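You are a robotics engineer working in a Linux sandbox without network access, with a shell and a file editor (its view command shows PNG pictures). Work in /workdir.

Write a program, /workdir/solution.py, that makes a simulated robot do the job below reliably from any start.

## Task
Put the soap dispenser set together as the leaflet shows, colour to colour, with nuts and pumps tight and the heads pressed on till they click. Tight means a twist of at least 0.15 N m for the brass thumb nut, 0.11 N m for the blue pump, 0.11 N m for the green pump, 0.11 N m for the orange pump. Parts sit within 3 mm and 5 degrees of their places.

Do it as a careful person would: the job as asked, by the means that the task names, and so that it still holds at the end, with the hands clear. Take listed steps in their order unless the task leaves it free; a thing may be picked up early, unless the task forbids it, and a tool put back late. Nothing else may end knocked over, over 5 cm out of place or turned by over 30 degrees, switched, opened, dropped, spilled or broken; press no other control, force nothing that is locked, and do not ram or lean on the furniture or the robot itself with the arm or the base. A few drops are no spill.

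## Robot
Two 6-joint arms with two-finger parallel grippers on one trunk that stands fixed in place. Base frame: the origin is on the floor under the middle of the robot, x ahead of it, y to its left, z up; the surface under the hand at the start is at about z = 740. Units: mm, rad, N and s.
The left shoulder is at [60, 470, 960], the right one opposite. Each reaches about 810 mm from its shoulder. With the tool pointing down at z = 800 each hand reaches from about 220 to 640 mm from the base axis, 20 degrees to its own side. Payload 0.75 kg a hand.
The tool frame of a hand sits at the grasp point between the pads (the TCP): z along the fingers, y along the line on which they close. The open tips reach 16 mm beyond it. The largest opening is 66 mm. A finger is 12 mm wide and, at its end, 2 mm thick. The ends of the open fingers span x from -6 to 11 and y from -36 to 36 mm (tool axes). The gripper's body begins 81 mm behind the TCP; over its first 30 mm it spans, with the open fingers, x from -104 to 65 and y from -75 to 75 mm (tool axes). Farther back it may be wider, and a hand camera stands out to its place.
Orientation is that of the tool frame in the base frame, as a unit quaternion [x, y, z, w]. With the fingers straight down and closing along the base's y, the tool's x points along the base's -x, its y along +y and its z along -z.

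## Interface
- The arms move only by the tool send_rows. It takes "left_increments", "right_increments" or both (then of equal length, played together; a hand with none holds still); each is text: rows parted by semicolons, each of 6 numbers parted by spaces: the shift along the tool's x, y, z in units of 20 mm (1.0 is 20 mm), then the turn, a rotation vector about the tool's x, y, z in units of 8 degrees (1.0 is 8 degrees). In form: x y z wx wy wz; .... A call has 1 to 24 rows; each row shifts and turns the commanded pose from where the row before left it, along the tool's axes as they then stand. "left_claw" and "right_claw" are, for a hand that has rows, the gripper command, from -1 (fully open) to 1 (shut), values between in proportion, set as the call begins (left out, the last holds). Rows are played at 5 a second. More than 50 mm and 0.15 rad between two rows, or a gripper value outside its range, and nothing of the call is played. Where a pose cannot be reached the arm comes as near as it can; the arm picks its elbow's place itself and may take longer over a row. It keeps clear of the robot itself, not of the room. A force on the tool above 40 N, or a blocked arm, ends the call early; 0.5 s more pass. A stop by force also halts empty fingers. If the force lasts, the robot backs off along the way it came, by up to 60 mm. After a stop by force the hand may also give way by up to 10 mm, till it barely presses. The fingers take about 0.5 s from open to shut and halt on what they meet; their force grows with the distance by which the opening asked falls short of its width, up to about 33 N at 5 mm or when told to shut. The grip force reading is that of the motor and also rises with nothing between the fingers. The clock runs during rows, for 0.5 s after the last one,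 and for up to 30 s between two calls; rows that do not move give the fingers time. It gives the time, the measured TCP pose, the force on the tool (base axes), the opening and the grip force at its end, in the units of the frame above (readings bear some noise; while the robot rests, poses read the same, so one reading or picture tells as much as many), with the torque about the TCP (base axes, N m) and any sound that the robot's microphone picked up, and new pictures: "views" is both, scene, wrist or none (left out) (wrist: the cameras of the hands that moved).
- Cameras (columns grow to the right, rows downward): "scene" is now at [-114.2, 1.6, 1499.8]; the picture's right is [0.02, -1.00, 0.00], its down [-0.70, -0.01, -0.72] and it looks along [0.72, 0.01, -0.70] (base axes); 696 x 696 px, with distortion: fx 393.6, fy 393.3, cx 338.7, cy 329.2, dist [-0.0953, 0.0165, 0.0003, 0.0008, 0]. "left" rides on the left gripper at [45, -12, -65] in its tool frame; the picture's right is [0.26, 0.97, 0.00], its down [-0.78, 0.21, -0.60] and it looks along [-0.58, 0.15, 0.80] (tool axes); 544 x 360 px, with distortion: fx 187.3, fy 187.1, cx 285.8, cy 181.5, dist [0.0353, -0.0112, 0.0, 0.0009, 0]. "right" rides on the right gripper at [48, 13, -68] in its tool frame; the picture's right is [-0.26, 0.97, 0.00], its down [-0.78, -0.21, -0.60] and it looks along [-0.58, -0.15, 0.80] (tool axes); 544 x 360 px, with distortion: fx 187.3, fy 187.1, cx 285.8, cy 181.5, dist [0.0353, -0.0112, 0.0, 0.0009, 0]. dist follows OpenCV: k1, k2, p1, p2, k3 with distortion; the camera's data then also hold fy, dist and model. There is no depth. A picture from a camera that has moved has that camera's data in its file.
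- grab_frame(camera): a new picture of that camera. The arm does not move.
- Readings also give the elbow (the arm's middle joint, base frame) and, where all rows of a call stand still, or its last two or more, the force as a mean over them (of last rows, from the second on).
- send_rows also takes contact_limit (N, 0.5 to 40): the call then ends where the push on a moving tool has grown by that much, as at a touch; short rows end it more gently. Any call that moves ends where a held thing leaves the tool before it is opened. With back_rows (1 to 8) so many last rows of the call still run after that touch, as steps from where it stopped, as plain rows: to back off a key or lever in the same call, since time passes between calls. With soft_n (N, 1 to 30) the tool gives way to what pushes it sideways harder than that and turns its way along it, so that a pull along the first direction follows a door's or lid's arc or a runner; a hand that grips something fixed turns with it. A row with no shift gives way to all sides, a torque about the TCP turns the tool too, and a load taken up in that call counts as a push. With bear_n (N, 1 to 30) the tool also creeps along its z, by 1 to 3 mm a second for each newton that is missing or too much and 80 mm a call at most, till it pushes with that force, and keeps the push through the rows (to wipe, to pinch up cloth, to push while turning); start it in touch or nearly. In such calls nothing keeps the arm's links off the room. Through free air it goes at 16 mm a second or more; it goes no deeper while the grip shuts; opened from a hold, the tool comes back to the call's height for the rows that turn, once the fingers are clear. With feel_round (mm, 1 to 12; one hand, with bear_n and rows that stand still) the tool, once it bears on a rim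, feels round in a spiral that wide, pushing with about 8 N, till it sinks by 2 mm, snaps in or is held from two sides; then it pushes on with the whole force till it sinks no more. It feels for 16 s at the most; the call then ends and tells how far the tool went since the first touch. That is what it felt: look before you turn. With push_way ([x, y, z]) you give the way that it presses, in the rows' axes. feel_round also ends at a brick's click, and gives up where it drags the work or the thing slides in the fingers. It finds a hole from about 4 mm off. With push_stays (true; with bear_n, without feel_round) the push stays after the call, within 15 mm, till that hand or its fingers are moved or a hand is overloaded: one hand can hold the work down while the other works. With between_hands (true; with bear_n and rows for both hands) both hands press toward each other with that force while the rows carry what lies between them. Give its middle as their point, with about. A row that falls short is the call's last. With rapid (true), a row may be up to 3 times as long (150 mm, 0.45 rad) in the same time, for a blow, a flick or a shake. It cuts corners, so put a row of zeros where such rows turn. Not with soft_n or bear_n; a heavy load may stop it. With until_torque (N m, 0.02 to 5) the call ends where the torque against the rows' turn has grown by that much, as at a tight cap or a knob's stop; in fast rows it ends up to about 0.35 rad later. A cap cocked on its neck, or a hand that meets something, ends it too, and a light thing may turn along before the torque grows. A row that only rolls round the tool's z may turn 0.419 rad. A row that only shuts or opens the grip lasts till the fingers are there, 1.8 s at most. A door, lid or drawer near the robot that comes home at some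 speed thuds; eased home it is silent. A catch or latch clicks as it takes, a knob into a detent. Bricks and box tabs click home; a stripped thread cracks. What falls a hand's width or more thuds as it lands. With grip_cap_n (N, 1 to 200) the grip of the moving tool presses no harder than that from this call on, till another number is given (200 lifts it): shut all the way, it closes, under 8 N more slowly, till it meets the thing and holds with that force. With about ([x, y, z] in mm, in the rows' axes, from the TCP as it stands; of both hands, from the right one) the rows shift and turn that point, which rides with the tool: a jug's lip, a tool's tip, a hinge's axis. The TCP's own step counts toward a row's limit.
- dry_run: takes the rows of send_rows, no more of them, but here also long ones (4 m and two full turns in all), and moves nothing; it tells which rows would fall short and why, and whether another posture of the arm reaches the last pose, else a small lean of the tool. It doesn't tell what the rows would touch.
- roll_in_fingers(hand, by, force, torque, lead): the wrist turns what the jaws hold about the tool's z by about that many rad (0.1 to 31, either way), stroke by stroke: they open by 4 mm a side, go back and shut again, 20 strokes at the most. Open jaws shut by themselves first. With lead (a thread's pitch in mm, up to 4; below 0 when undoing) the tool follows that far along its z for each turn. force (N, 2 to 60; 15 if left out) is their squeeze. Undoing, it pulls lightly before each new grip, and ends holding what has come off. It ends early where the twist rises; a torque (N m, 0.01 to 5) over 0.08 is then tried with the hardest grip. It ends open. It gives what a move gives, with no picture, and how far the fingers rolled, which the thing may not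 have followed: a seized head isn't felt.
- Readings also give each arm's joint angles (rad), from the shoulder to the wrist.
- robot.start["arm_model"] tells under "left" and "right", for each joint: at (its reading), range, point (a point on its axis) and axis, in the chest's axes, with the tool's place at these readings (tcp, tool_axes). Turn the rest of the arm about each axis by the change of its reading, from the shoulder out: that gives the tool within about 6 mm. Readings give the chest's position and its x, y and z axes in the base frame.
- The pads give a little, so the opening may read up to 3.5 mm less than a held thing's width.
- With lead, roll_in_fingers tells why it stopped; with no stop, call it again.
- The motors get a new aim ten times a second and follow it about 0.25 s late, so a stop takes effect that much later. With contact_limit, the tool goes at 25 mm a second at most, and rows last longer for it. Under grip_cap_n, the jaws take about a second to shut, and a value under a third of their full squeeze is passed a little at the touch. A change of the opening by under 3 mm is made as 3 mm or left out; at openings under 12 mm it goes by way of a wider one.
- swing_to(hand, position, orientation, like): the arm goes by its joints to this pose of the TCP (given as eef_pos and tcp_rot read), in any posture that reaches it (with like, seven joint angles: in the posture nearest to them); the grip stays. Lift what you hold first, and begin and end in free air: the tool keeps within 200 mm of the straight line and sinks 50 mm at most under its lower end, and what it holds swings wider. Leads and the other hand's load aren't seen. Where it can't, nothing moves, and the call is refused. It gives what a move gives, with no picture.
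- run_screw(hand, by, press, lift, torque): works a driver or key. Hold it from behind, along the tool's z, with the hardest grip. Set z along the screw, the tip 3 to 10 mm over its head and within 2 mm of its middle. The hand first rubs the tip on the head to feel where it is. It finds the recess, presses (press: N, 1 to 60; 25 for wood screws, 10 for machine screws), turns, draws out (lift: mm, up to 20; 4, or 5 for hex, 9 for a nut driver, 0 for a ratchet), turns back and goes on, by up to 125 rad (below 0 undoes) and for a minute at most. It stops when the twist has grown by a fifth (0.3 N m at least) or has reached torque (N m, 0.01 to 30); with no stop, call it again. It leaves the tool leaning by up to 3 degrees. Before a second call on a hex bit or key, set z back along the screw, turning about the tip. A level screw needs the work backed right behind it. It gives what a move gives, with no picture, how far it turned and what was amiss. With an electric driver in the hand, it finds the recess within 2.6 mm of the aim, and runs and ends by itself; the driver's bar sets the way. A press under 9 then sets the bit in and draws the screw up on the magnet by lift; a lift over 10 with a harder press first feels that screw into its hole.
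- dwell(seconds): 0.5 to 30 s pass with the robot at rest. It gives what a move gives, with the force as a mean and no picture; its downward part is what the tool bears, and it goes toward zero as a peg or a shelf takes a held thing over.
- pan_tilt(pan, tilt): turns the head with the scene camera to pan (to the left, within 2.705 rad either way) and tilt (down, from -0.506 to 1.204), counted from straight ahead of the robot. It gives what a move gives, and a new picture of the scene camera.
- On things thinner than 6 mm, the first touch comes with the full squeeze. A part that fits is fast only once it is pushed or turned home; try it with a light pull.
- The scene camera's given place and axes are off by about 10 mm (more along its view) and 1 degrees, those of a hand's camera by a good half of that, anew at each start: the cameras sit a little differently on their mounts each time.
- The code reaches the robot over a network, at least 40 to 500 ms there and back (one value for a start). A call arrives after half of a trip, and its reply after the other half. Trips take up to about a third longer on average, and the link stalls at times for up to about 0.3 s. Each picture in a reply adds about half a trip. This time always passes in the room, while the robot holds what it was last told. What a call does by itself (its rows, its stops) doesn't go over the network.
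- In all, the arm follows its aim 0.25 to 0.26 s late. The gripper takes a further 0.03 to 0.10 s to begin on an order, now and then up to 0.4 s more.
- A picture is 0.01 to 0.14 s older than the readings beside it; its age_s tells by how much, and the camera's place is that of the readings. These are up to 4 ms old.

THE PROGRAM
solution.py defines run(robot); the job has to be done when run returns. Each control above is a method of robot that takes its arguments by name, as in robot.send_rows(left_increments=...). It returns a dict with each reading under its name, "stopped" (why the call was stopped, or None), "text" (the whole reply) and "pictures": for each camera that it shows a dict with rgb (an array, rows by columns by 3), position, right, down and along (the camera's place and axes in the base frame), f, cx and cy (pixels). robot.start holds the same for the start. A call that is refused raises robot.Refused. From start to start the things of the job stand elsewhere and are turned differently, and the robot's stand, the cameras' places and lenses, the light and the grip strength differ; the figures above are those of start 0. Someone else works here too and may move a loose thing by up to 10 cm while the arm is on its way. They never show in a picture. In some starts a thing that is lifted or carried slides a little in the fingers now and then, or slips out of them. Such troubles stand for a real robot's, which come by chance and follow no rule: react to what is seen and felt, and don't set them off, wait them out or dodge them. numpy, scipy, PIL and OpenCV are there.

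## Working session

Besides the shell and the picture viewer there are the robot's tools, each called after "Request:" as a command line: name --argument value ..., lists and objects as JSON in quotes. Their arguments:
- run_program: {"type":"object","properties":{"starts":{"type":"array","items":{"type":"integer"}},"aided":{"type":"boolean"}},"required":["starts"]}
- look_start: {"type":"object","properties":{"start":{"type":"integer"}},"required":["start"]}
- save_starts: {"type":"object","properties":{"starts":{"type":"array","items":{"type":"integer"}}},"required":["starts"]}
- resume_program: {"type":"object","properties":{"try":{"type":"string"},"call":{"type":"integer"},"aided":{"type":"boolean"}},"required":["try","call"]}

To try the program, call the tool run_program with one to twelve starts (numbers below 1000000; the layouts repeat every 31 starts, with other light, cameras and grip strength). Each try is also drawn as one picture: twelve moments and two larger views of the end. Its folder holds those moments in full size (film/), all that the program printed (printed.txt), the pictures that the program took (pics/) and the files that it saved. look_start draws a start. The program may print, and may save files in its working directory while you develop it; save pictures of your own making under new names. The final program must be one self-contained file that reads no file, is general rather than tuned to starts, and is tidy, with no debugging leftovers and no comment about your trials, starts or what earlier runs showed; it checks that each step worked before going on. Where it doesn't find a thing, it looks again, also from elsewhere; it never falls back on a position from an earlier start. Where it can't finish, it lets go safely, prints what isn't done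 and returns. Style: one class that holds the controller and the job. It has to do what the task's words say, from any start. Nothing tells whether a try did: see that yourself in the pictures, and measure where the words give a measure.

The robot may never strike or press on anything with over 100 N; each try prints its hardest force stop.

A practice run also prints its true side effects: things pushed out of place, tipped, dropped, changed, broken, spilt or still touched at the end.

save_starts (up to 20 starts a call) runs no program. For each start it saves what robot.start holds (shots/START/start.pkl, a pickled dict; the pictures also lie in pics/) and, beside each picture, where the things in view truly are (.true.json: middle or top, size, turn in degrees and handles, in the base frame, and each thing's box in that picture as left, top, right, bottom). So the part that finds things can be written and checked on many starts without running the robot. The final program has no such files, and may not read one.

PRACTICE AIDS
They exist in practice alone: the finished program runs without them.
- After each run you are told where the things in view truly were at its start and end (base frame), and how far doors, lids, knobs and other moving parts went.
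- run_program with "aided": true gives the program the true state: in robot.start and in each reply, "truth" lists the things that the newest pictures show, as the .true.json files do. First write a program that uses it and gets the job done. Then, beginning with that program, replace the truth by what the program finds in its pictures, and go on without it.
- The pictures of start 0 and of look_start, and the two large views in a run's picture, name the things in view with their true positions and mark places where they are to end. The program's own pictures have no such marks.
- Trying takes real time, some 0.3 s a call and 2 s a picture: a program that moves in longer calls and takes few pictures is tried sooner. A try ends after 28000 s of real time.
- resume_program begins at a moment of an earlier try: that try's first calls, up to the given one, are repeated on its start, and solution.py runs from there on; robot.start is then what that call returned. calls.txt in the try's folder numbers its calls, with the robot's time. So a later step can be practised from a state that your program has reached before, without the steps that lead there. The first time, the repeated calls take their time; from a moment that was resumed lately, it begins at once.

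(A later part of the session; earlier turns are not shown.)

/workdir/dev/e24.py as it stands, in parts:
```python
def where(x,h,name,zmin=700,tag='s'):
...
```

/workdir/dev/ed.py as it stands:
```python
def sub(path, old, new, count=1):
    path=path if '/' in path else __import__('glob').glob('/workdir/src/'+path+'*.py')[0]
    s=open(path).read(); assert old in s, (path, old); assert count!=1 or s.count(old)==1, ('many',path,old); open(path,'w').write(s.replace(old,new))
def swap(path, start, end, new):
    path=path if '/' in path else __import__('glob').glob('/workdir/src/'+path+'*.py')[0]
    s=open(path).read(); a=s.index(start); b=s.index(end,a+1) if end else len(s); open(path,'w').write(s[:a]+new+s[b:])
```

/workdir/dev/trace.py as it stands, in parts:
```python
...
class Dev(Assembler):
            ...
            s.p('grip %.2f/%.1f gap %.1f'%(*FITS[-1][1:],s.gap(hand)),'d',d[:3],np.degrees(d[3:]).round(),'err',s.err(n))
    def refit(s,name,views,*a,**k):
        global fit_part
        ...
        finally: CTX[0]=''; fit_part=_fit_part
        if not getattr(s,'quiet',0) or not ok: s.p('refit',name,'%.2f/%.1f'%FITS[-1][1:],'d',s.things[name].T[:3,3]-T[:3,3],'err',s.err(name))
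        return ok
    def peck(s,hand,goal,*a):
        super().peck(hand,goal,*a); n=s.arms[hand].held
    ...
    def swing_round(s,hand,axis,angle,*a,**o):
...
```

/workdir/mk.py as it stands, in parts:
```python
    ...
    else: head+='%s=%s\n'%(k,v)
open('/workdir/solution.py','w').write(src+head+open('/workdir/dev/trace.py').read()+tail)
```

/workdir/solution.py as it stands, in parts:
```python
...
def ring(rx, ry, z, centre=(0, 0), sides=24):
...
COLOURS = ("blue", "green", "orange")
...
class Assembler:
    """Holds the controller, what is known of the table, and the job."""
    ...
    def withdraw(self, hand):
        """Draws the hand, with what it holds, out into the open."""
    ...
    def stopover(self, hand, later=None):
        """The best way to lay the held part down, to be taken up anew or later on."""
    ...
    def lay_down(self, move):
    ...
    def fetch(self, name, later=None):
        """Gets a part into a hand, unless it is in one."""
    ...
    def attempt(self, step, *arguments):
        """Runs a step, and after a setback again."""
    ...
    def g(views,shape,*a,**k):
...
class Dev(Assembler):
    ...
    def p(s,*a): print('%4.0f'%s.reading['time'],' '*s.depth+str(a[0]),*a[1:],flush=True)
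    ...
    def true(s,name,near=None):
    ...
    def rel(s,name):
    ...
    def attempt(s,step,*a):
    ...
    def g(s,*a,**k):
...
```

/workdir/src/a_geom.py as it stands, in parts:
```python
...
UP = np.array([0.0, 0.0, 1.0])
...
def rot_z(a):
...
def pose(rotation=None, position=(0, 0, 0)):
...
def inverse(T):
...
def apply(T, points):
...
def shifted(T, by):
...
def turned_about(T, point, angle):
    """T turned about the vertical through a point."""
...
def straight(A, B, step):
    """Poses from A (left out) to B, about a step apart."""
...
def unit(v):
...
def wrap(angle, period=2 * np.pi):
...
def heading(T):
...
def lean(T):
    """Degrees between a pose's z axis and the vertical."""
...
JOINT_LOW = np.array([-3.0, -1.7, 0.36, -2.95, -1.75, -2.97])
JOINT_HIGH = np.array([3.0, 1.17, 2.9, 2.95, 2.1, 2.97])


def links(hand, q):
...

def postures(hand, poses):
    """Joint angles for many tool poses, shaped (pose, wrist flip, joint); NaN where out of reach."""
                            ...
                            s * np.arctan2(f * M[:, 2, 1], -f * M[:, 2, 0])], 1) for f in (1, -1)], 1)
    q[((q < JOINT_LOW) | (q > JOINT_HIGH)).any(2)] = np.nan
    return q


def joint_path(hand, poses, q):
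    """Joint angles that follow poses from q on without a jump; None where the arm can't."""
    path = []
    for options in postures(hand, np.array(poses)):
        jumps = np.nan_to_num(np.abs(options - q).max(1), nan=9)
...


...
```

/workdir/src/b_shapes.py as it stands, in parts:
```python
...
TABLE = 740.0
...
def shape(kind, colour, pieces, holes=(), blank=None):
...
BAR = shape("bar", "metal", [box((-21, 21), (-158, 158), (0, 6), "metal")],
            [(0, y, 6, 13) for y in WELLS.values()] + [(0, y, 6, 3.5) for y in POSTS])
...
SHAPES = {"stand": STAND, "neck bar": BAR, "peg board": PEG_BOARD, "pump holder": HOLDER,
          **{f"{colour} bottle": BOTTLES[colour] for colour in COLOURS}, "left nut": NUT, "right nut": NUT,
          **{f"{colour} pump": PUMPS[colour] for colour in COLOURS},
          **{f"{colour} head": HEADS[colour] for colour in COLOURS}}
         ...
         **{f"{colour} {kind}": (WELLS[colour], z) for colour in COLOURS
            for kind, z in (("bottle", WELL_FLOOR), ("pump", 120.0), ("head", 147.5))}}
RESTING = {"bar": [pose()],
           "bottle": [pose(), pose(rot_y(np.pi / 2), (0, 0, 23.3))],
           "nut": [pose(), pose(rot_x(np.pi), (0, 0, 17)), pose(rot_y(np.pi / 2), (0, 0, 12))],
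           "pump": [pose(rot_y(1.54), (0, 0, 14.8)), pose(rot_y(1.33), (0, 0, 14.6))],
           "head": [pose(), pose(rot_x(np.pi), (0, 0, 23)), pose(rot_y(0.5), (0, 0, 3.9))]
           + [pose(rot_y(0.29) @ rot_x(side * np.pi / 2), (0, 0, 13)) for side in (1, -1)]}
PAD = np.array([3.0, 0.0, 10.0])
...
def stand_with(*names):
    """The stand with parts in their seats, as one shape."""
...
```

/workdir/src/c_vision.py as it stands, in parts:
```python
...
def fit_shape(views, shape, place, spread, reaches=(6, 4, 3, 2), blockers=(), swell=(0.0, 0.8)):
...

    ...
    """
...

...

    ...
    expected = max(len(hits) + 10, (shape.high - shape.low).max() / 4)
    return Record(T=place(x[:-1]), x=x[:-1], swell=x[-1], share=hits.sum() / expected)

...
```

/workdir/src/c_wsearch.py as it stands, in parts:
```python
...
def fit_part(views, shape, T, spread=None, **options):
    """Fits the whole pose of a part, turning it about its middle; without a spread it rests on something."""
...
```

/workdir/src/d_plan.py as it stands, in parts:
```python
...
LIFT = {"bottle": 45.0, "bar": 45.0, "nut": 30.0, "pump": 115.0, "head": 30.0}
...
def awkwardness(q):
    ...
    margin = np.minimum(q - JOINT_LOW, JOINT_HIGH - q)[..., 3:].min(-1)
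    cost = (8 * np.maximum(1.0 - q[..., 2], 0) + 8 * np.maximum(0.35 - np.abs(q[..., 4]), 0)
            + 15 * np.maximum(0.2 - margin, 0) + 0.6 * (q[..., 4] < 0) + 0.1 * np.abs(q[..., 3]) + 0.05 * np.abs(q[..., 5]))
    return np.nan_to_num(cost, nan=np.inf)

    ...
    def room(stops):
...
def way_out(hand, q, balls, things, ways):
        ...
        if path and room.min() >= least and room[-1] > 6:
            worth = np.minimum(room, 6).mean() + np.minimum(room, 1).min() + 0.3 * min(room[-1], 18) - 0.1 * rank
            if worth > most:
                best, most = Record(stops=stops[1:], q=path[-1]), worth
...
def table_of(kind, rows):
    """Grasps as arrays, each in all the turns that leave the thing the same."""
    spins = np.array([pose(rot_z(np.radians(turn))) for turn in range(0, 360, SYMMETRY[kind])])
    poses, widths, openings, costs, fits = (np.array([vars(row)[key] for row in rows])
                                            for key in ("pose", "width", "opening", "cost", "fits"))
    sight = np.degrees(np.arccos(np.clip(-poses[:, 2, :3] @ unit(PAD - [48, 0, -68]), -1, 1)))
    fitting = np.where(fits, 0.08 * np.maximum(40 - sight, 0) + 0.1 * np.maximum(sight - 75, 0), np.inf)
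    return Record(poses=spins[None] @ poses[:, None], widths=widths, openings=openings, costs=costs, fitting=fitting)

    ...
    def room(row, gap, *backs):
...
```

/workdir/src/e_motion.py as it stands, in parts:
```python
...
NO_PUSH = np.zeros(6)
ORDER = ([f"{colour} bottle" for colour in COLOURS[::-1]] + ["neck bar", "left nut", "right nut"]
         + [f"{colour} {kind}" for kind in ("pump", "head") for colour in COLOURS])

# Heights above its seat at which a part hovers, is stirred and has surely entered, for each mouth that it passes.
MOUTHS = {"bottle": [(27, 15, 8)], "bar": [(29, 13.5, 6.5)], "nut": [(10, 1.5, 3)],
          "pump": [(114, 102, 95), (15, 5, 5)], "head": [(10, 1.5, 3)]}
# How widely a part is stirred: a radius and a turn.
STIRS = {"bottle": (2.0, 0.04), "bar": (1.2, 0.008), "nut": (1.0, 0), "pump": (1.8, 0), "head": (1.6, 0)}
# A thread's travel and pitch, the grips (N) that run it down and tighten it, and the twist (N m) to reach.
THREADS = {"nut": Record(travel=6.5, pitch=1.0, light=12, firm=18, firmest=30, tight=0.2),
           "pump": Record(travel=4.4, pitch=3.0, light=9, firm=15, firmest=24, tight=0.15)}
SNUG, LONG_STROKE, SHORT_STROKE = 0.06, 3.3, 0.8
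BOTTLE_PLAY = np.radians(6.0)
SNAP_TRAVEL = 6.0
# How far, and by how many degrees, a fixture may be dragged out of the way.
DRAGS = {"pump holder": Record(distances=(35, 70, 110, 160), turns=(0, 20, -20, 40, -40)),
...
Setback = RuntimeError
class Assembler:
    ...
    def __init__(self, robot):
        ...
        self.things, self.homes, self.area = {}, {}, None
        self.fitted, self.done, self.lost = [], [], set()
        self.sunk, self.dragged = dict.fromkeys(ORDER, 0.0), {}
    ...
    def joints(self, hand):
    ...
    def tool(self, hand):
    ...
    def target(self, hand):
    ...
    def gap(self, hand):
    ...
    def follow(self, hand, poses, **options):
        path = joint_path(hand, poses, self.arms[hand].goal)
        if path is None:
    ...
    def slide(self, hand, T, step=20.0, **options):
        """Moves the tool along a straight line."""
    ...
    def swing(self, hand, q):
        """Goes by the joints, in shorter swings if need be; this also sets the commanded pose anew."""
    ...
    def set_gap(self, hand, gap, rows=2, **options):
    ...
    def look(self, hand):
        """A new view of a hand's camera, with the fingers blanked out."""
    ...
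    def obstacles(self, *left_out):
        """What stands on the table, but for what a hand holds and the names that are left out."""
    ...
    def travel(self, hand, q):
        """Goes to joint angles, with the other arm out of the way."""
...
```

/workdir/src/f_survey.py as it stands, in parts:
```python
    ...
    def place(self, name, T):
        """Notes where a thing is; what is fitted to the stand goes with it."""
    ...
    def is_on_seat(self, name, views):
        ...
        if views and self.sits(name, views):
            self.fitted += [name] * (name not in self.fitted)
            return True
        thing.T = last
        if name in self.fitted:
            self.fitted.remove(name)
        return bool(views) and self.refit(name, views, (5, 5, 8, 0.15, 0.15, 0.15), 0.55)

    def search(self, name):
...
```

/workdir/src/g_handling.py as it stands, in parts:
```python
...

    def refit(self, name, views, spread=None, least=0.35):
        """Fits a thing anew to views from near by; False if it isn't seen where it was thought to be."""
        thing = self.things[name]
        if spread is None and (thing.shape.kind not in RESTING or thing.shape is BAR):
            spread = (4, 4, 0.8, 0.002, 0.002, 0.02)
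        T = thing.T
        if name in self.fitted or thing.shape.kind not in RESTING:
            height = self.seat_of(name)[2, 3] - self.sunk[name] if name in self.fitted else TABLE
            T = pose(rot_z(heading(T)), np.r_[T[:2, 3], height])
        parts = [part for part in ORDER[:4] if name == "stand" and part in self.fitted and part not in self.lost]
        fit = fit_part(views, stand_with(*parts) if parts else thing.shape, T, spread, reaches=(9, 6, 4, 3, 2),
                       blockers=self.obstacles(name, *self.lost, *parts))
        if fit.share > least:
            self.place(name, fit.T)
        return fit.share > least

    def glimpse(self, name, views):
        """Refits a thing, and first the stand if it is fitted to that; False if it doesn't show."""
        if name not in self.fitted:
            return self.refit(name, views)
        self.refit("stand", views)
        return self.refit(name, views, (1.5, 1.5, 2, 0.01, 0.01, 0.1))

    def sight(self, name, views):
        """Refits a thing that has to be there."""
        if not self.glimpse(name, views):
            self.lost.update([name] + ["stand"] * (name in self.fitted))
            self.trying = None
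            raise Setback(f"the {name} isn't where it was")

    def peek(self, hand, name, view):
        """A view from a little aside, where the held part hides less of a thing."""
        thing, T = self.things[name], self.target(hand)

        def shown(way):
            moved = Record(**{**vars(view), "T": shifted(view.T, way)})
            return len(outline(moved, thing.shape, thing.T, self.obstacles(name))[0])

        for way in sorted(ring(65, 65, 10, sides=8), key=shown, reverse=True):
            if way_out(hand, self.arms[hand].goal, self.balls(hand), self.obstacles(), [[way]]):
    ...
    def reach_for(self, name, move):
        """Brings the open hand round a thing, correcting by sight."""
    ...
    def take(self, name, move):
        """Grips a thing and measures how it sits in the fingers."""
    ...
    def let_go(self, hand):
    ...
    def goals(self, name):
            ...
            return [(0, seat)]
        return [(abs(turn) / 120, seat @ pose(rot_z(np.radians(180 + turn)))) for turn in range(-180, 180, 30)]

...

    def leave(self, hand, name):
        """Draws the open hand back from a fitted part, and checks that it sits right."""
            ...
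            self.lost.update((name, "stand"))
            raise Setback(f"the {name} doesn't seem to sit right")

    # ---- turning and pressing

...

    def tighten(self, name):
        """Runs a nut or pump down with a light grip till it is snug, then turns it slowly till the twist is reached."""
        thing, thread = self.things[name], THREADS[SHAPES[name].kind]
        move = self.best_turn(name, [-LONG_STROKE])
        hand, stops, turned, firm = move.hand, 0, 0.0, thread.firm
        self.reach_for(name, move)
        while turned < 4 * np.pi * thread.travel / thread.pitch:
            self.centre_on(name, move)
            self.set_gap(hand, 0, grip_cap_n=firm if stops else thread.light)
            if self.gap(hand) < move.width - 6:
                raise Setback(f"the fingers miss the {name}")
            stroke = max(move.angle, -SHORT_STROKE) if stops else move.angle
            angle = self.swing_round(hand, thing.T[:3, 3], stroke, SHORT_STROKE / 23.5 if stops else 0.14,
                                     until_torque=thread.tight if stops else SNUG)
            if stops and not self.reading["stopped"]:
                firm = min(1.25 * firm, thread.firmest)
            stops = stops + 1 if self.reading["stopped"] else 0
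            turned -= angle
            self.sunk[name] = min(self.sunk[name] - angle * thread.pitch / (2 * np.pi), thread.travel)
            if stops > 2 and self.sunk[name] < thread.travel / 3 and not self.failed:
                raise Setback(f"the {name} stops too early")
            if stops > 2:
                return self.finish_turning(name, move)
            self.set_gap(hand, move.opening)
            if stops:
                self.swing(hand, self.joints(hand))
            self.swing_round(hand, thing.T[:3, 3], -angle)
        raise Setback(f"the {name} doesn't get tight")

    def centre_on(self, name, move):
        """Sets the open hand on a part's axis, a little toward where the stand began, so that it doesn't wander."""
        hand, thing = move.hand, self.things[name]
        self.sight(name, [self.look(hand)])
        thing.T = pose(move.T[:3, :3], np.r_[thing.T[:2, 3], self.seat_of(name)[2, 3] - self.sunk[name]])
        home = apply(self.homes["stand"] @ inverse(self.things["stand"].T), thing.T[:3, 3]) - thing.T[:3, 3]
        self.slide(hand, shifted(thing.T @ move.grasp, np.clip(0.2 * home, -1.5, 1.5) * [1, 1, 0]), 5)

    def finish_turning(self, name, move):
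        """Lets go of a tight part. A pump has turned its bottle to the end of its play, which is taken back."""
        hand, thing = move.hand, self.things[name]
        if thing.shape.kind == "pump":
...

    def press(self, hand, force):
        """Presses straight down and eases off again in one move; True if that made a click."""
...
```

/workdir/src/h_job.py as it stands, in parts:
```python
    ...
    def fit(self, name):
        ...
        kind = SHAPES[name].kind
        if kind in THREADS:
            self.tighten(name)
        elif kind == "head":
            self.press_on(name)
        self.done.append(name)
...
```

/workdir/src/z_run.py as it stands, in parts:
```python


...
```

```bash
cd /workdir
cat > dev/p1.py <<'E'
exec(open('/workdir/dev/ed.py').read())
# joint limits: following may use the spare range
sub('a_','def postures(hand, poses):','def postures(hand, poses, low=JOINT_LOW, high=JOINT_HIGH):')
sub('a_','q[((q < JOINT_LOW) | (q > JOINT_HIGH)).any(2)]','q[((q < low) | (q > high)).any(2)]')
sub('a_','''def joint_path(hand, poses, q):
    """Joint angles that follow poses from q on without a jump; None where the arm can't."""
    path = []
    for options in postures(hand, np.array(poses)):''','''def joint_path(hand, poses, q, spare=0.0):
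    """Joint angles that follow poses from q on without a jump; None where the arm can't."""
    path = []
    low, high = np.minimum(JOINT_LOW - spare, q - 0.005), np.maximum(JOINT_HIGH + spare, q + 0.005)
    for options in postures(hand, np.array(poses), low, high):''')
sub('a_','JOINT_HIGH = np.array([3.0, 1.17, 2.9, 2.95, 2.1, 2.97])\n','JOINT_HIGH = np.array([3.0, 1.17, 2.9, 2.95, 2.1, 2.97])\nJOINT_SPARE = np.array([0, 0.04, 0.08, 0.04, 0.05, 0.04])\n')
sub('e_','path = joint_path(hand, poses, self.arms[hand].goal)','path = joint_path(hand, poses, self.arms[hand].goal, JOINT_SPARE)')
sub('d_','''    cost = (8 * np.maximum(1.0 - q[..., 2], 0) + 8 * np.maximum(0.35 - np.abs(q[..., 4]), 0)
''','''    cost = (8 * np.maximum(1.0 - q[..., 2], 0) + 8 * np.maximum(0.35 - np.abs(q[..., 4]), 0)
            + 25 * np.maximum(q[..., 1] - 1.1, 0) + 6 * np.maximum(q[..., 2] - 2.45, 0)
''')
sub('d_','''            worth = np.minimum(room, 6).mean() + np.minimum(room, 1).min() + 0.3 * min(room[-1], 18) - 0.1 * rank
''','''            worth = (np.minimum(room, 6).mean() + np.minimum(room, 1).min() + 0.3 * min(room[-1], 18) - 0.1 * rank
                     - 8 * max(0.55 - np.min(path, 0)[2], 0))
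''')
sub('d_','''    sight = np.degrees(np.arccos(np.clip(-poses[:, 2, :3] @ unit(PAD - [48, 0, -68]), -1, 1)))
    fitting = np.where(fits, 0.08 * np.maximum(40 - sight, 0) + 0.1 * np.maximum(sight - 75, 0), np.inf)
''','''    past_part = 30 + np.degrees(np.arctan2(-poses[:, 2, 0], -poses[:, 2, 2]))
    fitting = np.where(fits, 0.08 * np.clip(40 - past_part, 0, 50) + 0.1 * np.maximum(past_part - 75, 0), np.inf)
''')
sub('d_','"""Grasps as arrays, each in all the turns that leave the thing the same."""','''"""Grasps as arrays, each in all the turns that leave the thing the same.

    For fitting, those cost least in which the camera looks past the part at what lies below it.
    """''')
sub('c_','share=hits.sum() / expected)','share=hits.sum() / expected,\n                  absent=hits.sum() < 0.2 * (len(hits) - 25))')
sub('b_','("head", 147.5)','("head", 150.5)')
swap('e_','# Heights above its seat','# A thread','''# Heights above its seat at which a part hovers, is stirred and has surely entered, for each mouth that it passes.
MOUTHS = {"bottle": [(27, 15, 8)], "bar": [(29, 13.5, 6.5)], "nut": [(11, 5, 3)],
          "pump": [(114, 102, 95), (15, 5, 5)], "head": [(8, 2, 0.7)]}
# How a part is stirred: the radius and rounds of a spiral, a turn, and the pushes (N) during it and after it.
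STIRS = {"bottle": Record(radius=2.0, rounds=1, turn=0.04, push=0, shove=0),
         "bar": Record(radius=1.2, rounds=1, turn=0.008, push=0, shove=0),
         "nut": Record(radius=3.0, rounds=2, turn=0, push=1.5, shove=3),
         "pump": Record(radius=1.8, rounds=1, turn=0, push=0, shove=0),
         "head": Record(radius=2.5, rounds=1, turn=0, push=1.5, shove=6)}
# Where a part enters by little, the top of its counterpart is felt first: how far aside, and how high above the seat.
RIMS = {"nut": (5.0, 6.0), "head": (6.0, 3.0)}
''')
sub('e_','BOTTLE_PLAY = np.radians(6.0)\nSNAP_TRAVEL = 6.0','BOTTLE_PLAY = np.radians(5.5)\nSNAP_TRAVEL, SNAP_FORCES = 9.0, (23, 28, 33, 38)')
sub('e_','self.fitted, self.done, self.lost = [], [], set()','self.fitted, self.fast, self.done, self.lost = [], set(), [], set()')
swap('g_','    def refit(','    def peek(','''    def refit(self, name, views, spread=None, least=0.35):
        """Fits a thing anew to views from near by; the fit says whether it is seen about where it was thought to be."""
        thing = self.things[name]
        if spread is None and (thing.shape.kind not in RESTING or thing.shape is BAR):
            spread = (4, 4, 0.8, 0.002, 0.002, 0.02)
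        T = thing.T
        if name in self.fitted:
            T = self.upright(name)
        elif thing.shape.kind not in RESTING:
            T = pose(rot_z(heading(T)), np.r_[T[:2, 3], TABLE])
        parts = [part for part in ORDER[:4] if name == "stand" and part in self.fitted and part not in self.lost]
        fit = fit_part(views, stand_with(*parts) if parts else thing.shape, T, spread, reaches=(9, 6, 4, 3, 2),
                       blockers=self.obstacles(name, *self.lost, *parts))
        fit.seen = fit.share > least
        if fit.seen:
            self.place(name, fit.T)
        return fit

    def upright(self, name):
        """The pose of a fitted part, level and at the height that its seat gives it."""
        T = self.things[name].T
        return pose(rot_z(heading(T)), np.r_[T[:2, 3], self.seat_of(name)[2, 3] - self.sunk[name]])

    def glimpse(self, name, views):
        """Refits a thing, and first the stand if it is fitted to that."""
        if name not in self.fitted:
            return self.refit(name, views)
        self.refit("stand", views)
        return self.refit(name, views, (2, 2, 2, 0.01, 0.01, 0.1))

    def sight(self, name, views):
        """Refits a thing that has to be there; the stand and what is fitted to it may be hidden."""
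        fit = self.glimpse(name, views)
        if not fit.seen and (fit.absent or name not in ["stand"] + self.fitted):
            self.lost.update([name] + ["stand"] * (name in self.fitted))
            self.trying = None
            raise Setback(f"the {name} isn't where it was")

''')
sub('f_','(5, 5, 8, 0.15, 0.15, 0.15), 0.55)','(5, 5, 8, 0.15, 0.15, 0.15), 0.55).seen')
sub('g_','return [(abs(turn) / 120, seat','return [(abs(turn) / 150 + 1.5 * (turn != 0), seat')
swap('g_','    def peck(','    def leave(','''    def peck(self, hand, goal, mouth, stir):
        """Lifts the tool, lowers it toward a goal, stirs, and lowers it on."""
        hover, stirred, entered = mouth
        start, above = self.target(hand), shifted(goal, hover * UP)
        stops = [start, shifted(start, max(above[2, 3] - start[2, 3], 0) * UP), above, shifted(goal, stirred * UP)]
        poses = [T for a, b, step in zip(stops, stops[1:], (6, 8, 3)) for T in straight(a, b, step)]
        pushes = [0] * len(poses)
        for a in np.arange(1, 8 * stir.rounds + 1) * np.pi / 4:
            aside = stir.radius * min(a / (1.5 + 9 * (stir.rounds - 1)), 1) * np.array([np.cos(a), np.sin(a), 0])
            poses.append(shifted(turned_about(stops[-1], apply(goal, PAD), stir.turn * np.sin(2 * a)), aside))
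            pushes.append(stir.push)
        poses += [stops[-1]] * 2 if stir.shove else straight(stops[-1], shifted(goal, min(entered - 3, stirred) * UP), 3)
        pushes += [stir.shove] * (len(poses) - len(pushes))
        self.follow(hand, poses, push=np.outer(pushes, [0, 0, -1, 0, 0, 0]))

    def seat(self, name, move):
        """Sets the held part on its counterpart by sight, and feels for the mouth where it is caught."""
        hand, arm, kind = move.hand, self.arms[move.hand], SHAPES[name].kind
        spin, self.trying = pose(rot_z(heading(inverse(self.seat_of(name)) @ move.T))), move
        stir, rise = STIRS[kind], None if kind in RIMS else 0.0

        def goal():
            return shifted(self.seat_of(name), (rise or 0) * UP) @ spin @ inverse(arm.grip)

        def miss():
            return (self.tool(hand) @ arm.grip)[:3, 3] - (goal() @ arm.grip)[:3, 3]

        self.travel(hand, move.rise[-1])
        support, views = self.support_of(name), [self.look(hand)]
        if kind == "bar" or not self.glimpse(support, views).seen:
            views.append(self.peek(hand, support, views[0]))
            self.sight(support, views)
        for mouth in MOUTHS[kind]:
            hover, stirred, entered = mouth
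            for count in range(15):
                if count % 4 == 0:
                    self.slide(hand, shifted(goal(), hover * UP), 8, push=NO_PUSH)
                    views = views[-2:] + [self.look(hand)]
                    self.glimpse(support, views)
                    if kind in RIMS:
                        aside, top = RIMS[kind]
                        self.peck(hand, shifted(goal(), aside * (-1) ** (count // 4) * goal()[:3, 1]), mouth,
                                  Record(rounds=0, shove=stir.shove))
                        rise = (rise or 0) + miss()[2] - top
                way = np.array([np.cos(2.4 * count), np.sin(2.4 * count), 0])
                self.peck(hand, shifted(goal(), (0.5 + 0.25 * stir.radius) * np.sqrt(count) * way), mouth, stir)
                if entered < miss()[2] < stirred and not stir.shove:
                    self.slide(hand, shifted(goal(), miss() * [1, 1, 0] + (entered - 5) * UP), 4)
                if miss()[2] < entered:
                    break
            else:
                self.slide(hand, shifted(self.target(hand), (LIFT[kind] - miss()[2]) * UP), 8, push=NO_PUSH)
                self.lost.add("stand")
                raise Setback(f"the {name} doesn't go in")
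        for _ in range(3):
            self.slide(hand, shifted(goal(), miss() * [1, 1, 0] - 2.5 * UP), 4, push=NO_PUSH)
            if miss()[2] < 2:
                break
            self.peck(hand, self.target(hand), (0, 0, 3), stir)
        self.fitted.append(name)
        self.things[name].T, self.sunk[name] = self.seat_of(name) @ spin, 0.0
        if kind != "head" or abs(self.askew(name)) > 0.3:
            self.let_go(hand)
            self.things[name].T = self.seat_of(name) @ spin
            self.leave(hand, name)

    def sits(self, name, views):
        """Whether a part is seen to sit upright in its place."""
        self.refit("stand", views)
        fit = self.refit(name, views, (2, 2, 4, 0.03, 0.03, 0.1), 0.25)
        off = fit.T[:3, 3] - self.seat_of(name)[:3, 3] + self.sunk[name] * UP
        highest = max(MOUTHS[SHAPES[name].kind][-1][2], 5)
        return fit.seen and np.abs(off[:2]).max() < 6 and -8 < off[2] < highest and lean(fit.T) < 6

''')
sub('g_','''            raise Setback(f"the {name} doesn't seem to sit right")
''','''            raise Setback(f"the {name} doesn't seem to sit right")
        self.things[name].T = self.upright(name)
''')
sub('f_','''            self.fitted += [name] * (name not in self.fitted)
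''','''            self.fitted += [name] * (name not in self.fitted)
            thing.T = self.upright(name)
''')
swap('g_','    def tighten(','    def press(','''    def tighten(self, name):
        """Runs a nut or pump down with a light grip till it is snug, then turns it slowly till the twist is reached.

        A firm stroke proves the twist where it is stopped; one that isn't, between two that are, has slipped.
        """
        thing, thread = self.things[name], THREADS[SHAPES[name].kind]
        move = self.best_turn(name, [-LONG_STROKE])
        hand, firm = move.hand, thread.firm
        snug, proof, turned, begin = False, 0.0, 0.0, 0.0
        self.reach_for(name, move)
        while turned < 4 * np.pi * thread.travel / thread.pitch + 6 * SHORT_STROKE:
            self.centre_on(name, move, begin)
            self.set_gap(hand, 0, grip_cap_n=firm if snug else thread.light)
            if self.gap(hand) < move.width - 6:
                self.lost.update((name, "stand"))
                raise Setback(f"the fingers miss the {name}")
            angle = self.swing_round(hand, thing.T[:3, 3], max(move.angle - begin, -SHORT_STROKE if snug else -9),
                                     SHORT_STROKE / 23.5 if snug else 0.14, until_torque=thread.tight if snug else SNUG)
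            stopped = bool(self.reading["stopped"])
            if snug:
                proof += 1 if stopped else 0.5
                firm = firm if stopped else min(1.25 * firm, thread.firmest)
            elif angle < -0.3 or not stopped:
                proof = 0
            snug, turned = stopped, turned - angle
            self.sunk[name] = min(self.sunk[name] - angle * thread.pitch / (2 * np.pi), thread.travel)
            if snug and proof > 1:
                if self.sunk[name] < thread.travel / 3 and not self.failed:
                    raise Setback(f"the {name} stops too early")
                return self.finish_turning(name, move)
            self.set_gap(hand, move.opening)
            if stopped:
                self.swing(hand, self.joints(hand))
            end, begin = begin + angle, np.clip((move.angle + SHORT_STROKE) / 2, -0.4, 0) * (snug or proof > 0)
            self.swing_round(hand, thing.T[:3, 3], begin - end)
        raise Setback(f"the {name} doesn't get tight")

    def centre_on(self, name, move, turn):
        """Sets the open hand on a part's axis, a little toward where the stand began, so that it doesn't wander."""
        hand, thing = move.hand, self.things[name]
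        self.sight(name, [self.look(hand)])
        thing.T = pose(move.T[:3, :3], self.upright(name)[:3, 3])
        home = apply(self.homes["stand"] @ inverse(self.things["stand"].T), thing.T[:3, 3]) - thing.T[:3, 3]
        self.slide(hand, shifted(thing.T @ pose(rot_z(turn)) @ move.grasp, np.clip(0.2 * home, -1.5, 1.5) * [1, 1, 0]), 5)

    def finish_turning(self, name, move):
        """Lets go of a tight part. A pump has turned its bottle to the end of its play, which is taken back."""
        hand, thing = move.hand, self.things[name]
        if thing.shape.kind == "pump":
            self.swing_round(hand, thing.T[:3, 3], BOTTLE_PLAY, 0.02)
        self.set_gap(hand, move.opening)
        self.fast.add(name)
        self.swing(hand, self.joints(hand))
        self.sunk[name] = THREADS[thing.shape.kind].travel
        self.leave(hand, name)

    def askew(self, name):
        """The turn that brings a head's spout to the front."""
        return wrap(heading(self.things["stand"].T) + np.pi - heading(self.things[name].T))

    def aim_spout(self, hand, name, beyond):
        """Turns a held head by sight till its spout is so far beyond the front; False if it is far off."""
        for _ in range(4):
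            self.refit("stand", [self.look(hand)])
            angle = self.askew(name) + beyond
            if not np.radians(1.2) < abs(angle) < 0.35:
                break
            self.swing_round(hand, self.things[name].T[:3, 3], angle)
        return abs(angle) < np.radians(2.5)

    def press_on(self, name):
        """Turns a head's spout to the front and presses the head down till it clicks.

        The turn may take the bottle along to the end of its play, so the head goes a little too far, and back once it is on.
        """
        beyond = 0.0
        for _ in range(5):
            hand = self.holder_of(name)
            if hand is None:
                angle = self.askew(name)
                move = self.best_turn(name, [angle, angle - 2 * np.pi * np.sign(angle)])
                hand, beyond = move.hand, np.clip(move.angle, -BOTTLE_PLAY, BOTTLE_PLAY) / 2
                self.take(name, move)
                self.swing_round(hand, self.things[name].T[:3, 3], move.angle)
            if self.aim_spout(hand, name, beyond) and any(self.press(hand, force) for force in SNAP_FORCES):
                self.fast.add(name)
                self.sunk[name] = SNAP_TRAVEL
                self.swing(hand, self.joints(hand))
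                self.aim_spout(hand, name, 0)
            self.let_go(hand)
            self.leave(hand, name)
            if name in self.fast:
                return
        raise Setback(f"the {name} doesn't click")

''')
sub('h_','''        if kind in THREADS:
            self.tighten(name)
        elif kind == "head":
''','''        if kind in THREADS and name not in self.fast:
            self.tighten(name)
        elif kind == "head" and name not in self.fast:
''')
sub('f_','''            self.fitted.remove(name)
''','''            self.fitted.remove(name)
            self.fast.discard(name)
''')
sub('dev/trace.py',"if not getattr(s,'quiet',0) or not ok:","if not getattr(s,'quiet',0) or not ok.seen:")
E
python dev/p1.py && grep -n "def peck" -A3 dev/trace.py
```

```text
71:    def peck(s,hand,goal,*a):
72-        super().peck(hand,goal,*a); n=s.arms[hand].held
73-        s.p('peck',(s.tool(hand)@s.arms[hand].grip)[:3,3]-s.seat_of(n)[:3,3])
74-    def swing_round(s,hand,axis,angle,*a,**o):
```

```bash
cd /workdir && python - <<'E'
exec(open('/workdir/dev/ed.py').read())
sub('g_','rise = (rise or 0) + miss()[2] - top','rise = np.clip(rise + miss()[2] - top, -3.5, 4.5)')
sub('g_','stir, rise = STIRS[kind], None if kind in RIMS else 0.0','stir, rise = STIRS[kind], 0.0')
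sub('g_','(rise or 0) * UP','rise * UP')
E
cat > dev/x1.py <<'E'

class Dev(Dev):
    def assemble(s):
        s.attempt(s.survey)
        c=COLOURS[int(s.homes['stand'][0,3])%3]
        s.attempt(s.fit,c+' bottle')
        s.attempt(s.trials,'left nut')
        for k in('pump','head'): s.attempt(s.fit,c+' '+k)
        n=c+' head'; s.subject=n
        m=s.best_turn(n,[-1.0]); s.take(n,m)
        for a in(-.2,-.3,.2,.3):
            s.swing_round(m.hand,s.things[n].T[:3,3],a,.03,until_torque=.09); s.look(m.hand); s.p('after',s.rel(n),'pump',s.true(c+' pump')['yaw'],'bottle',s.true(c+' bottle')['yaw'])
        s.let_go(m.hand); s.withdraw(m.hand)
    def let_go(s,hand):
        if s.arms[hand].held=='left nut' and 'left nut' in s.fitted and not getattr(s,'tried',0):
            s.tried=1; a=s.arms[hand]; rs=np.random.RandomState(1); g=shifted(s.tool(hand),0*UP); g[:3,:3]=s.target(hand)[:3,:3]
            S=[Record(radius=r,rounds=n,turn=0,push=p,shove=3) for r,n,p in((.3,1,1.5),(3,2,1.5),(3,2,.5),(4.5,2,1.5),(3,2,3))]
            for k in range(50):
                off=np.r_[ring(1,1,0,sides=10)[(k//5*3)%10,:2]*(1.5,3.0)[k//5%2],0]
                s.peck_(hand,shifted(g,off),(11,5,3),S[k%5]); d=s.tool(hand)[:3,3]-g[:3,3]
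                s.p('TRIAL',k%5,'%.1f'%np.linalg.norm(off),'%.1f'%d[2],off[:2],d[:2])
                if d[2]<3:
                    s.slide(hand,shifted(g,d*[1,1,0]),4,push=NO_PUSH); g[:2,3]+=.5*d[:2]*(abs(d[:2])<3)*.6
            for k in range(9):
                if s.tool(hand)[2,3]-g[2,3]>3: s.peck_(hand,g,(11,5,3),S[1])
        super().let_go(hand)
    peck_=Assembler.peck
    def trials(s,name):
        for _ in range(4):
            if name in s.fitted: break
            h=s.fetch(name); m=s.fitting(h)
            s.seat(name,m) if m else s.lay_down(s.stopover(h))
E
./mk.py TRIES=6 with=dev/x1.py && python -c "exec(open('solution.py').read())"
```

```text
(no output)
```

Request:
run_program --starts '[6,9,33,37,32,38]' --aided true

```text
start 6: the program ran to its end; ended at 1254 s after 585 calls; force stops 2, the hardest at 40 N; side effects: none; picture: runs/050_start6/film.png
truly, at the start (base frame, mm): neck bar middle [334.0, 69.0, 759.0], turned -86.0 degrees; blue dispenser bottle middle [412.0, 304.0, 800.0], turned -85.0 degrees; green dispenser bottle middle [597.0, 354.0, 800.0], turned -62.0 degrees; orange dispenser bottle middle [376.0, 394.0, 800.0], turned -82.0 degrees; brass thumb nut middle [652.0, 192.0, 748.0], turned 113.0 degrees; brass thumb nut middle [544.0, 134.0, 748.0], turned 103.0 degrees; blue pump middle [652.0, -145.0, 754.0], turned 57.0 degrees; blue pump head middle [234.0, -230.0, 751.0], turned -16.0 degrees; green pump middle [317.0, -427.0, 754.0], turned 135.0 degrees; green pump head middle [259.0, -402.0, 751.0], turned -20.0 degrees; orange pump middle [491.0, -445.0, 754.0], turned 77.0 degrees; orange pump head middle [381.0, -296.0, 751.0], turned -87.0 degrees; bar rest middle [334.0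, 69.0, 748.0], turned -86.0 degrees; dispenser stand middle [468.0, 0.0, 803.0], turned -90.0 degrees; peg board middle [337.0, -283.0, 752.0], turned -95.0 degrees; pump holder middle [546.0, -358.0, 794.0], turned -98.0 degrees
truly, at the end (base frame, mm): neck bar middle [334.0, 69.0, 759.0], turned -86.0 degrees; blue dispenser bottle middle [412.0, 304.0, 800.0], turned -85.0 degrees; green dispenser bottle middle [465.0, 1.0, 811.0], turned -83.0 degrees; orange dispenser bottle middle [376.0, 394.0, 800.0], turned -82.0 degrees; brass thumb nut middle [463.0, 144.0, 868.0], turned 15.0 degrees; brass thumb nut middle [551.0, 135.0, 748.0], turned 98.0 degrees; blue pump middle [652.0, -145.0, 754.0], turned 57.0 degrees; blue pump head middle [234.0, -230.0, 751.0], turned -16.0 degrees; green pump middle [465.0, 0.0, 826.0], turned 33.0 degrees; green pump head middle [453.0, -1.0, 894.0], turned -89.0 degrees; orange pump middle [491.0, -445.0, 754.0], turned 77.0 degrees; orange pump head middle [381.0, -296.0, 751.0], turned -87.0 degrees; pump holder middle [546.0, -358.0, 794.0], turned -98.0 degrees
3 done; real 1158

start 9: the program ran to its end; ended at 2041 s after 1185 calls; force stops 0; side effects: none; picture: runs/050_start9/film.png
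truly, at the start (base frame, mm): neck bar middle [315.0, 107.0, 759.0], turned -90.0 degrees; blue dispenser bottle middle [219.0, 492.0, 800.0], turned 68.0 degrees; green dispenser bottle middle [237.0, 324.0, 800.0], turned -26.0 degrees; orange dispenser bottle middle [324.0, 446.0, 800.0], turned 67.0 degrees; brass thumb nut middle [316.0, 330.0, 748.0], turned 111.0 degrees; blue pump middle [533.0, -161.0, 754.0], turned -134.0 degrees; blue pump head middle [511.0, -283.0, 751.0], turned -179.0 degrees; green pump middle [524.0, -17.0, 754.0], turned 52.0 degrees; green pump head middle [411.0, -438.0, 751.0], turned 101.0 degrees; orange pump middle [393.0, -189.0, 754.0], turned 69.0 degrees; orange pump head middle [321.0, -392.0, 751.0], turned -29.0 degrees; bar rest middle [315.0, 107.0, 748.0], turned -90.0 degrees; dispenser stand middle [418.0, 50.0, 803.0], turned -90.0 degrees; pump holder middle [438.0, -270.0, 794.0], turned -90.0 degrees; peg board middle [298.0, -260.0, 752.0], turned -90.0 degrees; leaflet middle [716.0, 19.0, 873.0], turned -90.0 degrees
truly, at the end (base frame, mm): neck bar middle [315.0, 107.0, 759.0], turned -90.0 degrees; blue dispenser bottle middle [219.0, 492.0, 800.0], turned 68.0 degrees; green dispenser bottle middle [415.0, 52.0, 810.0], turned 87.0 degrees; orange dispenser bottle middle [324.0, 446.0, 800.0], turned 67.0 degrees; brass thumb nut middle [407.0, 121.0, 762.0], turned -63.0 degrees; blue pump middle [533.0, -161.0, 754.0], turned -134.0 degrees; green pump middle [524.0, -17.0, 754.0], turned 52.0 degrees; green pump head middle [411.0, -438.0, 751.0], turned 101.0 degrees; orange pump middle [393.0, -189.0, 754.0], turned 69.0 degrees; orange pump head middle [321.0, -392.0, 751.0], turned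 -29.0 degrees
1 done; real 1689

start 33: the program ran to its end; ended at 1109 s after 518 calls; force stops 0; side effects: none; picture: runs/050_start33/film.png
truly, at the start (base frame, mm): neck bar middle [313.0, 50.0, 759.0], turned -90.0 degrees; blue dispenser bottle middle [396.0, 351.0, 800.0], turned 3.0 degrees; green dispenser bottle middle [271.0, 261.0, 800.0], turned -144.0 degrees; orange dispenser bottle middle [270.0, 388.0, 800.0], turned 152.0 degrees; brass thumb nut middle [453.0, 451.0, 748.0], turned -121.0 degrees; brass thumb nut middle [612.0, 96.0, 748.0], turned 17.0 degrees; blue pump middle [545.0, -73.0, 754.0], turned -104.0 degrees; blue pump head middle [264.0, -304.0, 751.0], turned -155.0 degrees; green pump middle [229.0, -151.0, 746.0], turned 72.0 degrees; green pump head middle [408.0, -237.0, 751.0], turned 3.0 degrees; orange pump middle [378.0, -113.0, 755.0], turned -130.0 degrees; orange pump head middle [386.0, 111.0, 751.0], turned -102.0 degrees; peg board middle [348.0, -260.0, 752.0], turned -90.0 degrees; pump holder middle [488.0, -270.0, 794.0], turned -90.0 degrees; bar rest middle [313.0, 50.0, 748.0], turned -90.0 degrees; dispenser stand middle [468.0, 50.0, 803.0], turned -90.0 degrees
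truly, at the end (base frame, mm): neck bar middle [313.0, 50.0, 759.0], turned -90.0 degrees; blue dispenser bottle middle [396.0, 351.0, 800.0], turned 3.0 degrees; green dispenser bottle middle [271.0, 261.0, 800.0], turned -144.0 degrees; orange dispenser bottle middle [465.0, -31.0, 810.0], turned -83.0 degrees; brass thumb nut middle [459.0, 197.0, 856.0], turned 60.0 degrees; brass thumb nut middle [612.0, 96.0, 748.0], turned 17.0 degrees; blue pump middle [545.0, -73.0, 754.0], turned -104.0 degrees; blue pump head middle [264.0, -304.0, 751.0], turned -155.0 degrees; green pump middle [229.0, -151.0, 746.0], turned 72.0 degrees; green pump head middle [408.0, -237.0, 751.0], turned 3.0 degrees; orange pump middle [465.0, -31.0, 826.0], turned 101.0 degrees; orange pump head middle [453.0, -32.0, 894.0], turned -89.0 degrees
3 done; real 1039

start 37: the program ran to its end; ended at 2146 s after 1200 calls; force stops 0; side effects: none; picture: runs/050_start37/film.png
truly, at the start (base frame, mm): neck bar middle [334.0, 69.0, 759.0], turned -86.0 degrees; blue dispenser bottle middle [412.0, 304.0, 800.0], turned -85.0 degrees; green dispenser bottle middle [597.0, 354.0, 800.0], turned -62.0 degrees; orange dispenser bottle middle [376.0, 394.0, 800.0], turned -82.0 degrees; brass thumb nut middle [652.0, 192.0, 748.0], turned 113.0 degrees; brass thumb nut middle [544.0, 134.0, 748.0], turned 103.0 degrees; blue pump middle [652.0, -145.0, 754.0], turned 57.0 degrees; blue pump head middle [234.0, -230.0, 751.0], turned -16.0 degrees; green pump middle [317.0, -427.0, 754.0], turned 135.0 degrees; green pump head middle [259.0, -402.0, 751.0], turned -20.0 degrees; orange pump middle [491.0, -445.0, 754.0], turned 77.0 degrees; orange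 pump head middle [381.0, -296.0, 751.0], turned -87.0 degrees; bar rest middle [334.0, 69.0, 748.0], turned -86.0 degrees; dispenser stand middle [468.0, 0.0, 803.0], turned -90.0 degrees; peg board middle [337.0, -283.0, 752.0], turned -95.0 degrees
truly, at the end (base frame, mm): neck bar middle [334.0, 69.0, 759.0], turned -86.0 degrees; blue dispenser bottle middle [412.0, 304.0, 800.0], turned -85.0 degrees; green dispenser bottle middle [597.0, 354.0, 800.0], turned -62.0 degrees; orange dispenser bottle middle [469.0, -85.0, 810.0], turned -89.0 degrees; brass thumb nut middle [449.0, 137.0, 780.0], turned -175.0 degrees; brass thumb nut middle [544.0, 134.0, 748.0], turned 103.0 degrees; blue pump middle [652.0, -145.0, 754.0], turned 57.0 degrees; blue pump head middle [234.0, -230.0, 751.0], turned -16.0 degrees; green pump middle [317.0, -427.0, 754.0], turned 135.0 degrees; green pump head middle [259.0, -402.0, 751.0], turned -20.0 degrees; orange pump middle [491.0, -445.0, 754.0], turned 77.0 degrees; orange pump head middle [381.0, -296.0, 751.0], turned -87.0 degrees; pump holder middle [546.0, -358.0, 794.0], turned -98.0 degrees
1 done; real 1647

start 32: the program ran to its end; ended at 1141 s after 480 calls; force stops 0; side effects: none; picture: runs/050_start32/film.png
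truly, at the start (base frame, mm): neck bar middle [312.0, 213.0, 759.0], turned -93.0 degrees; blue dispenser bottle middle [466.0, 618.0, 800.0], turned -50.0 degrees; green dispenser bottle middle [600.0, 184.0, 800.0], turned -137.0 degrees; orange dispenser bottle middle [297.0, 453.0, 800.0], turned 111.0 degrees; brass thumb nut middle [384.0, 433.0, 748.0], turned -123.0 degrees; brass thumb nut middle [460.0, 496.0, 748.0], turned -165.0 degrees; blue pump middle [363.0, 80.0, 754.0], turned 106.0 degrees; blue pump head middle [579.0, 6.0, 751.0], turned -129.0 degrees; green pump middle [551.0, -62.0, 754.0], turned -143.0 degrees; green pump head middle [373.0, -166.0, 751.0], turned -20.0 degrees; orange pump middle [430.0, -138.0, 754.0], turned 173.0 degrees; orange pump head middle [363.0, -350.0, 751.0], turned 133.0 degrees; peg board middle [331.0, -98.0, 752.0], turned -93.0 degrees; dispenser stand middle [468.0, 100.0, 803.0], turned -90.0 degrees; pump holder middle [504.0, -235.0, 794.0], turned -92.0 degrees; bar rest middle [312.0, 213.0, 748.0], turned -93.0 degrees
truly, at the end (base frame, mm): neck bar middle [312.0, 213.0, 759.0], turned -93.0 degrees; blue dispenser bottle middle [466.0, 618.0, 800.0], turned -50.0 degrees; green dispenser bottle middle [463.0, 109.0, 810.0], turned -84.0 degrees; orange dispenser bottle middle [297.0, 453.0, 800.0], turned 111.0 degrees; brass thumb nut middle [384.0, 433.0, 748.0], turned -123.0 degrees; brass thumb nut middle [459.0, 251.0, 868.0], turned 150.0 degrees; blue pump middle [363.0, 80.0, 754.0], turned 106.0 degrees; blue pump head middle [579.0, 6.0, 751.0], turned -129.0 degrees; green pump middle [463.0, 109.0, 826.0], turned 27.0 degrees; green pump head middle [451.0, 109.0, 893.0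], turned -90.0 degrees; orange pump middle [430.0, -138.0, 754.0], turned 173.0 degrees; orange pump head middle [363.0, -350.0, 751.0], turned 133.0 degrees
3 done; real 1092

start 38: the program ran to its end; ended at 926 s after 480 calls; force stops 0; side effects: none; picture: runs/050_start38/film.png
truly, at the start (base frame, mm): neck bar middle [306.0, 121.0, 759.0], turned -87.0 degrees; blue dispenser bottle middle [453.0, 447.0, 800.0], turned 136.0 degrees; green dispenser bottle middle [593.0, 78.0, 800.0], turned -62.0 degrees; orange dispenser bottle middle [355.0, 352.0, 800.0], turned -169.0 degrees; brass thumb nut middle [464.0, 348.0, 748.0], turned 1.0 degrees; brass thumb nut middle [619.0, 342.0, 748.0], turned -168.0 degrees; blue pump middle [532.0, -212.0, 754.0], turned -21.0 degrees; blue pump head middle [567.0, -298.0, 751.0], turned 28.0 degrees; green pump middle [478.0, -476.0, 754.0], turned -104.0 degrees; green pump head middle [300.0, -293.0, 763.0], turned -175.0 degrees; orange pump middle [598.0, -20.0, 754.0], turned 0.0 degrees; orange pump head middle [233.0, -28.0, 751.0], turned -170.0 degrees; bar rest middle [306.0, 121.0, 748.0], turned -87.0 degrees; dispenser stand middle [468.0, 50.0, 803.0], turned -90.0 degrees; peg board middle [306.0, -210.0, 752.0], turned -95.0 degrees; pump holder middle [466.0, -324.0, 794.0], turned -79.0 degrees
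truly, at the end (base frame, mm): neck bar middle [306.0, 121.0, 759.0], turned -87.0 degrees; blue dispenser bottle middle [453.0, 447.0, 800.0], turned 136.0 degrees; green dispenser bottle middle [457.0, 75.0, 810.0], turned -82.0 degrees; orange dispenser bottle middle [355.0, 352.0, 800.0], turned -169.0 degrees; brass thumb nut middle [449.0, 219.0, 868.0], turned -165.0 degrees; brass thumb nut middle [619.0, 342.0, 748.0], turned -168.0 degrees; blue pump middle [532.0, -212.0, 754.0], turned -21.0 degrees; blue pump head middle [567.0, -298.0, 751.0], turned 28.0 degrees; green pump middle [457.0, 75.0, 826.0], turned -43.0 degrees; green pump head middle [446.0, 74.0, 893.0], turned -87.0 degrees; orange pump middle [598.0, -20.0, 754.0], turned 0.0 degrees; orange pump head middle [233.0, -28.0, 751.0], turned -170.0 degrees; pump holder middle [466.0, -324.0, 794.0], turned -79.0 degrees
3 done; real 902
```

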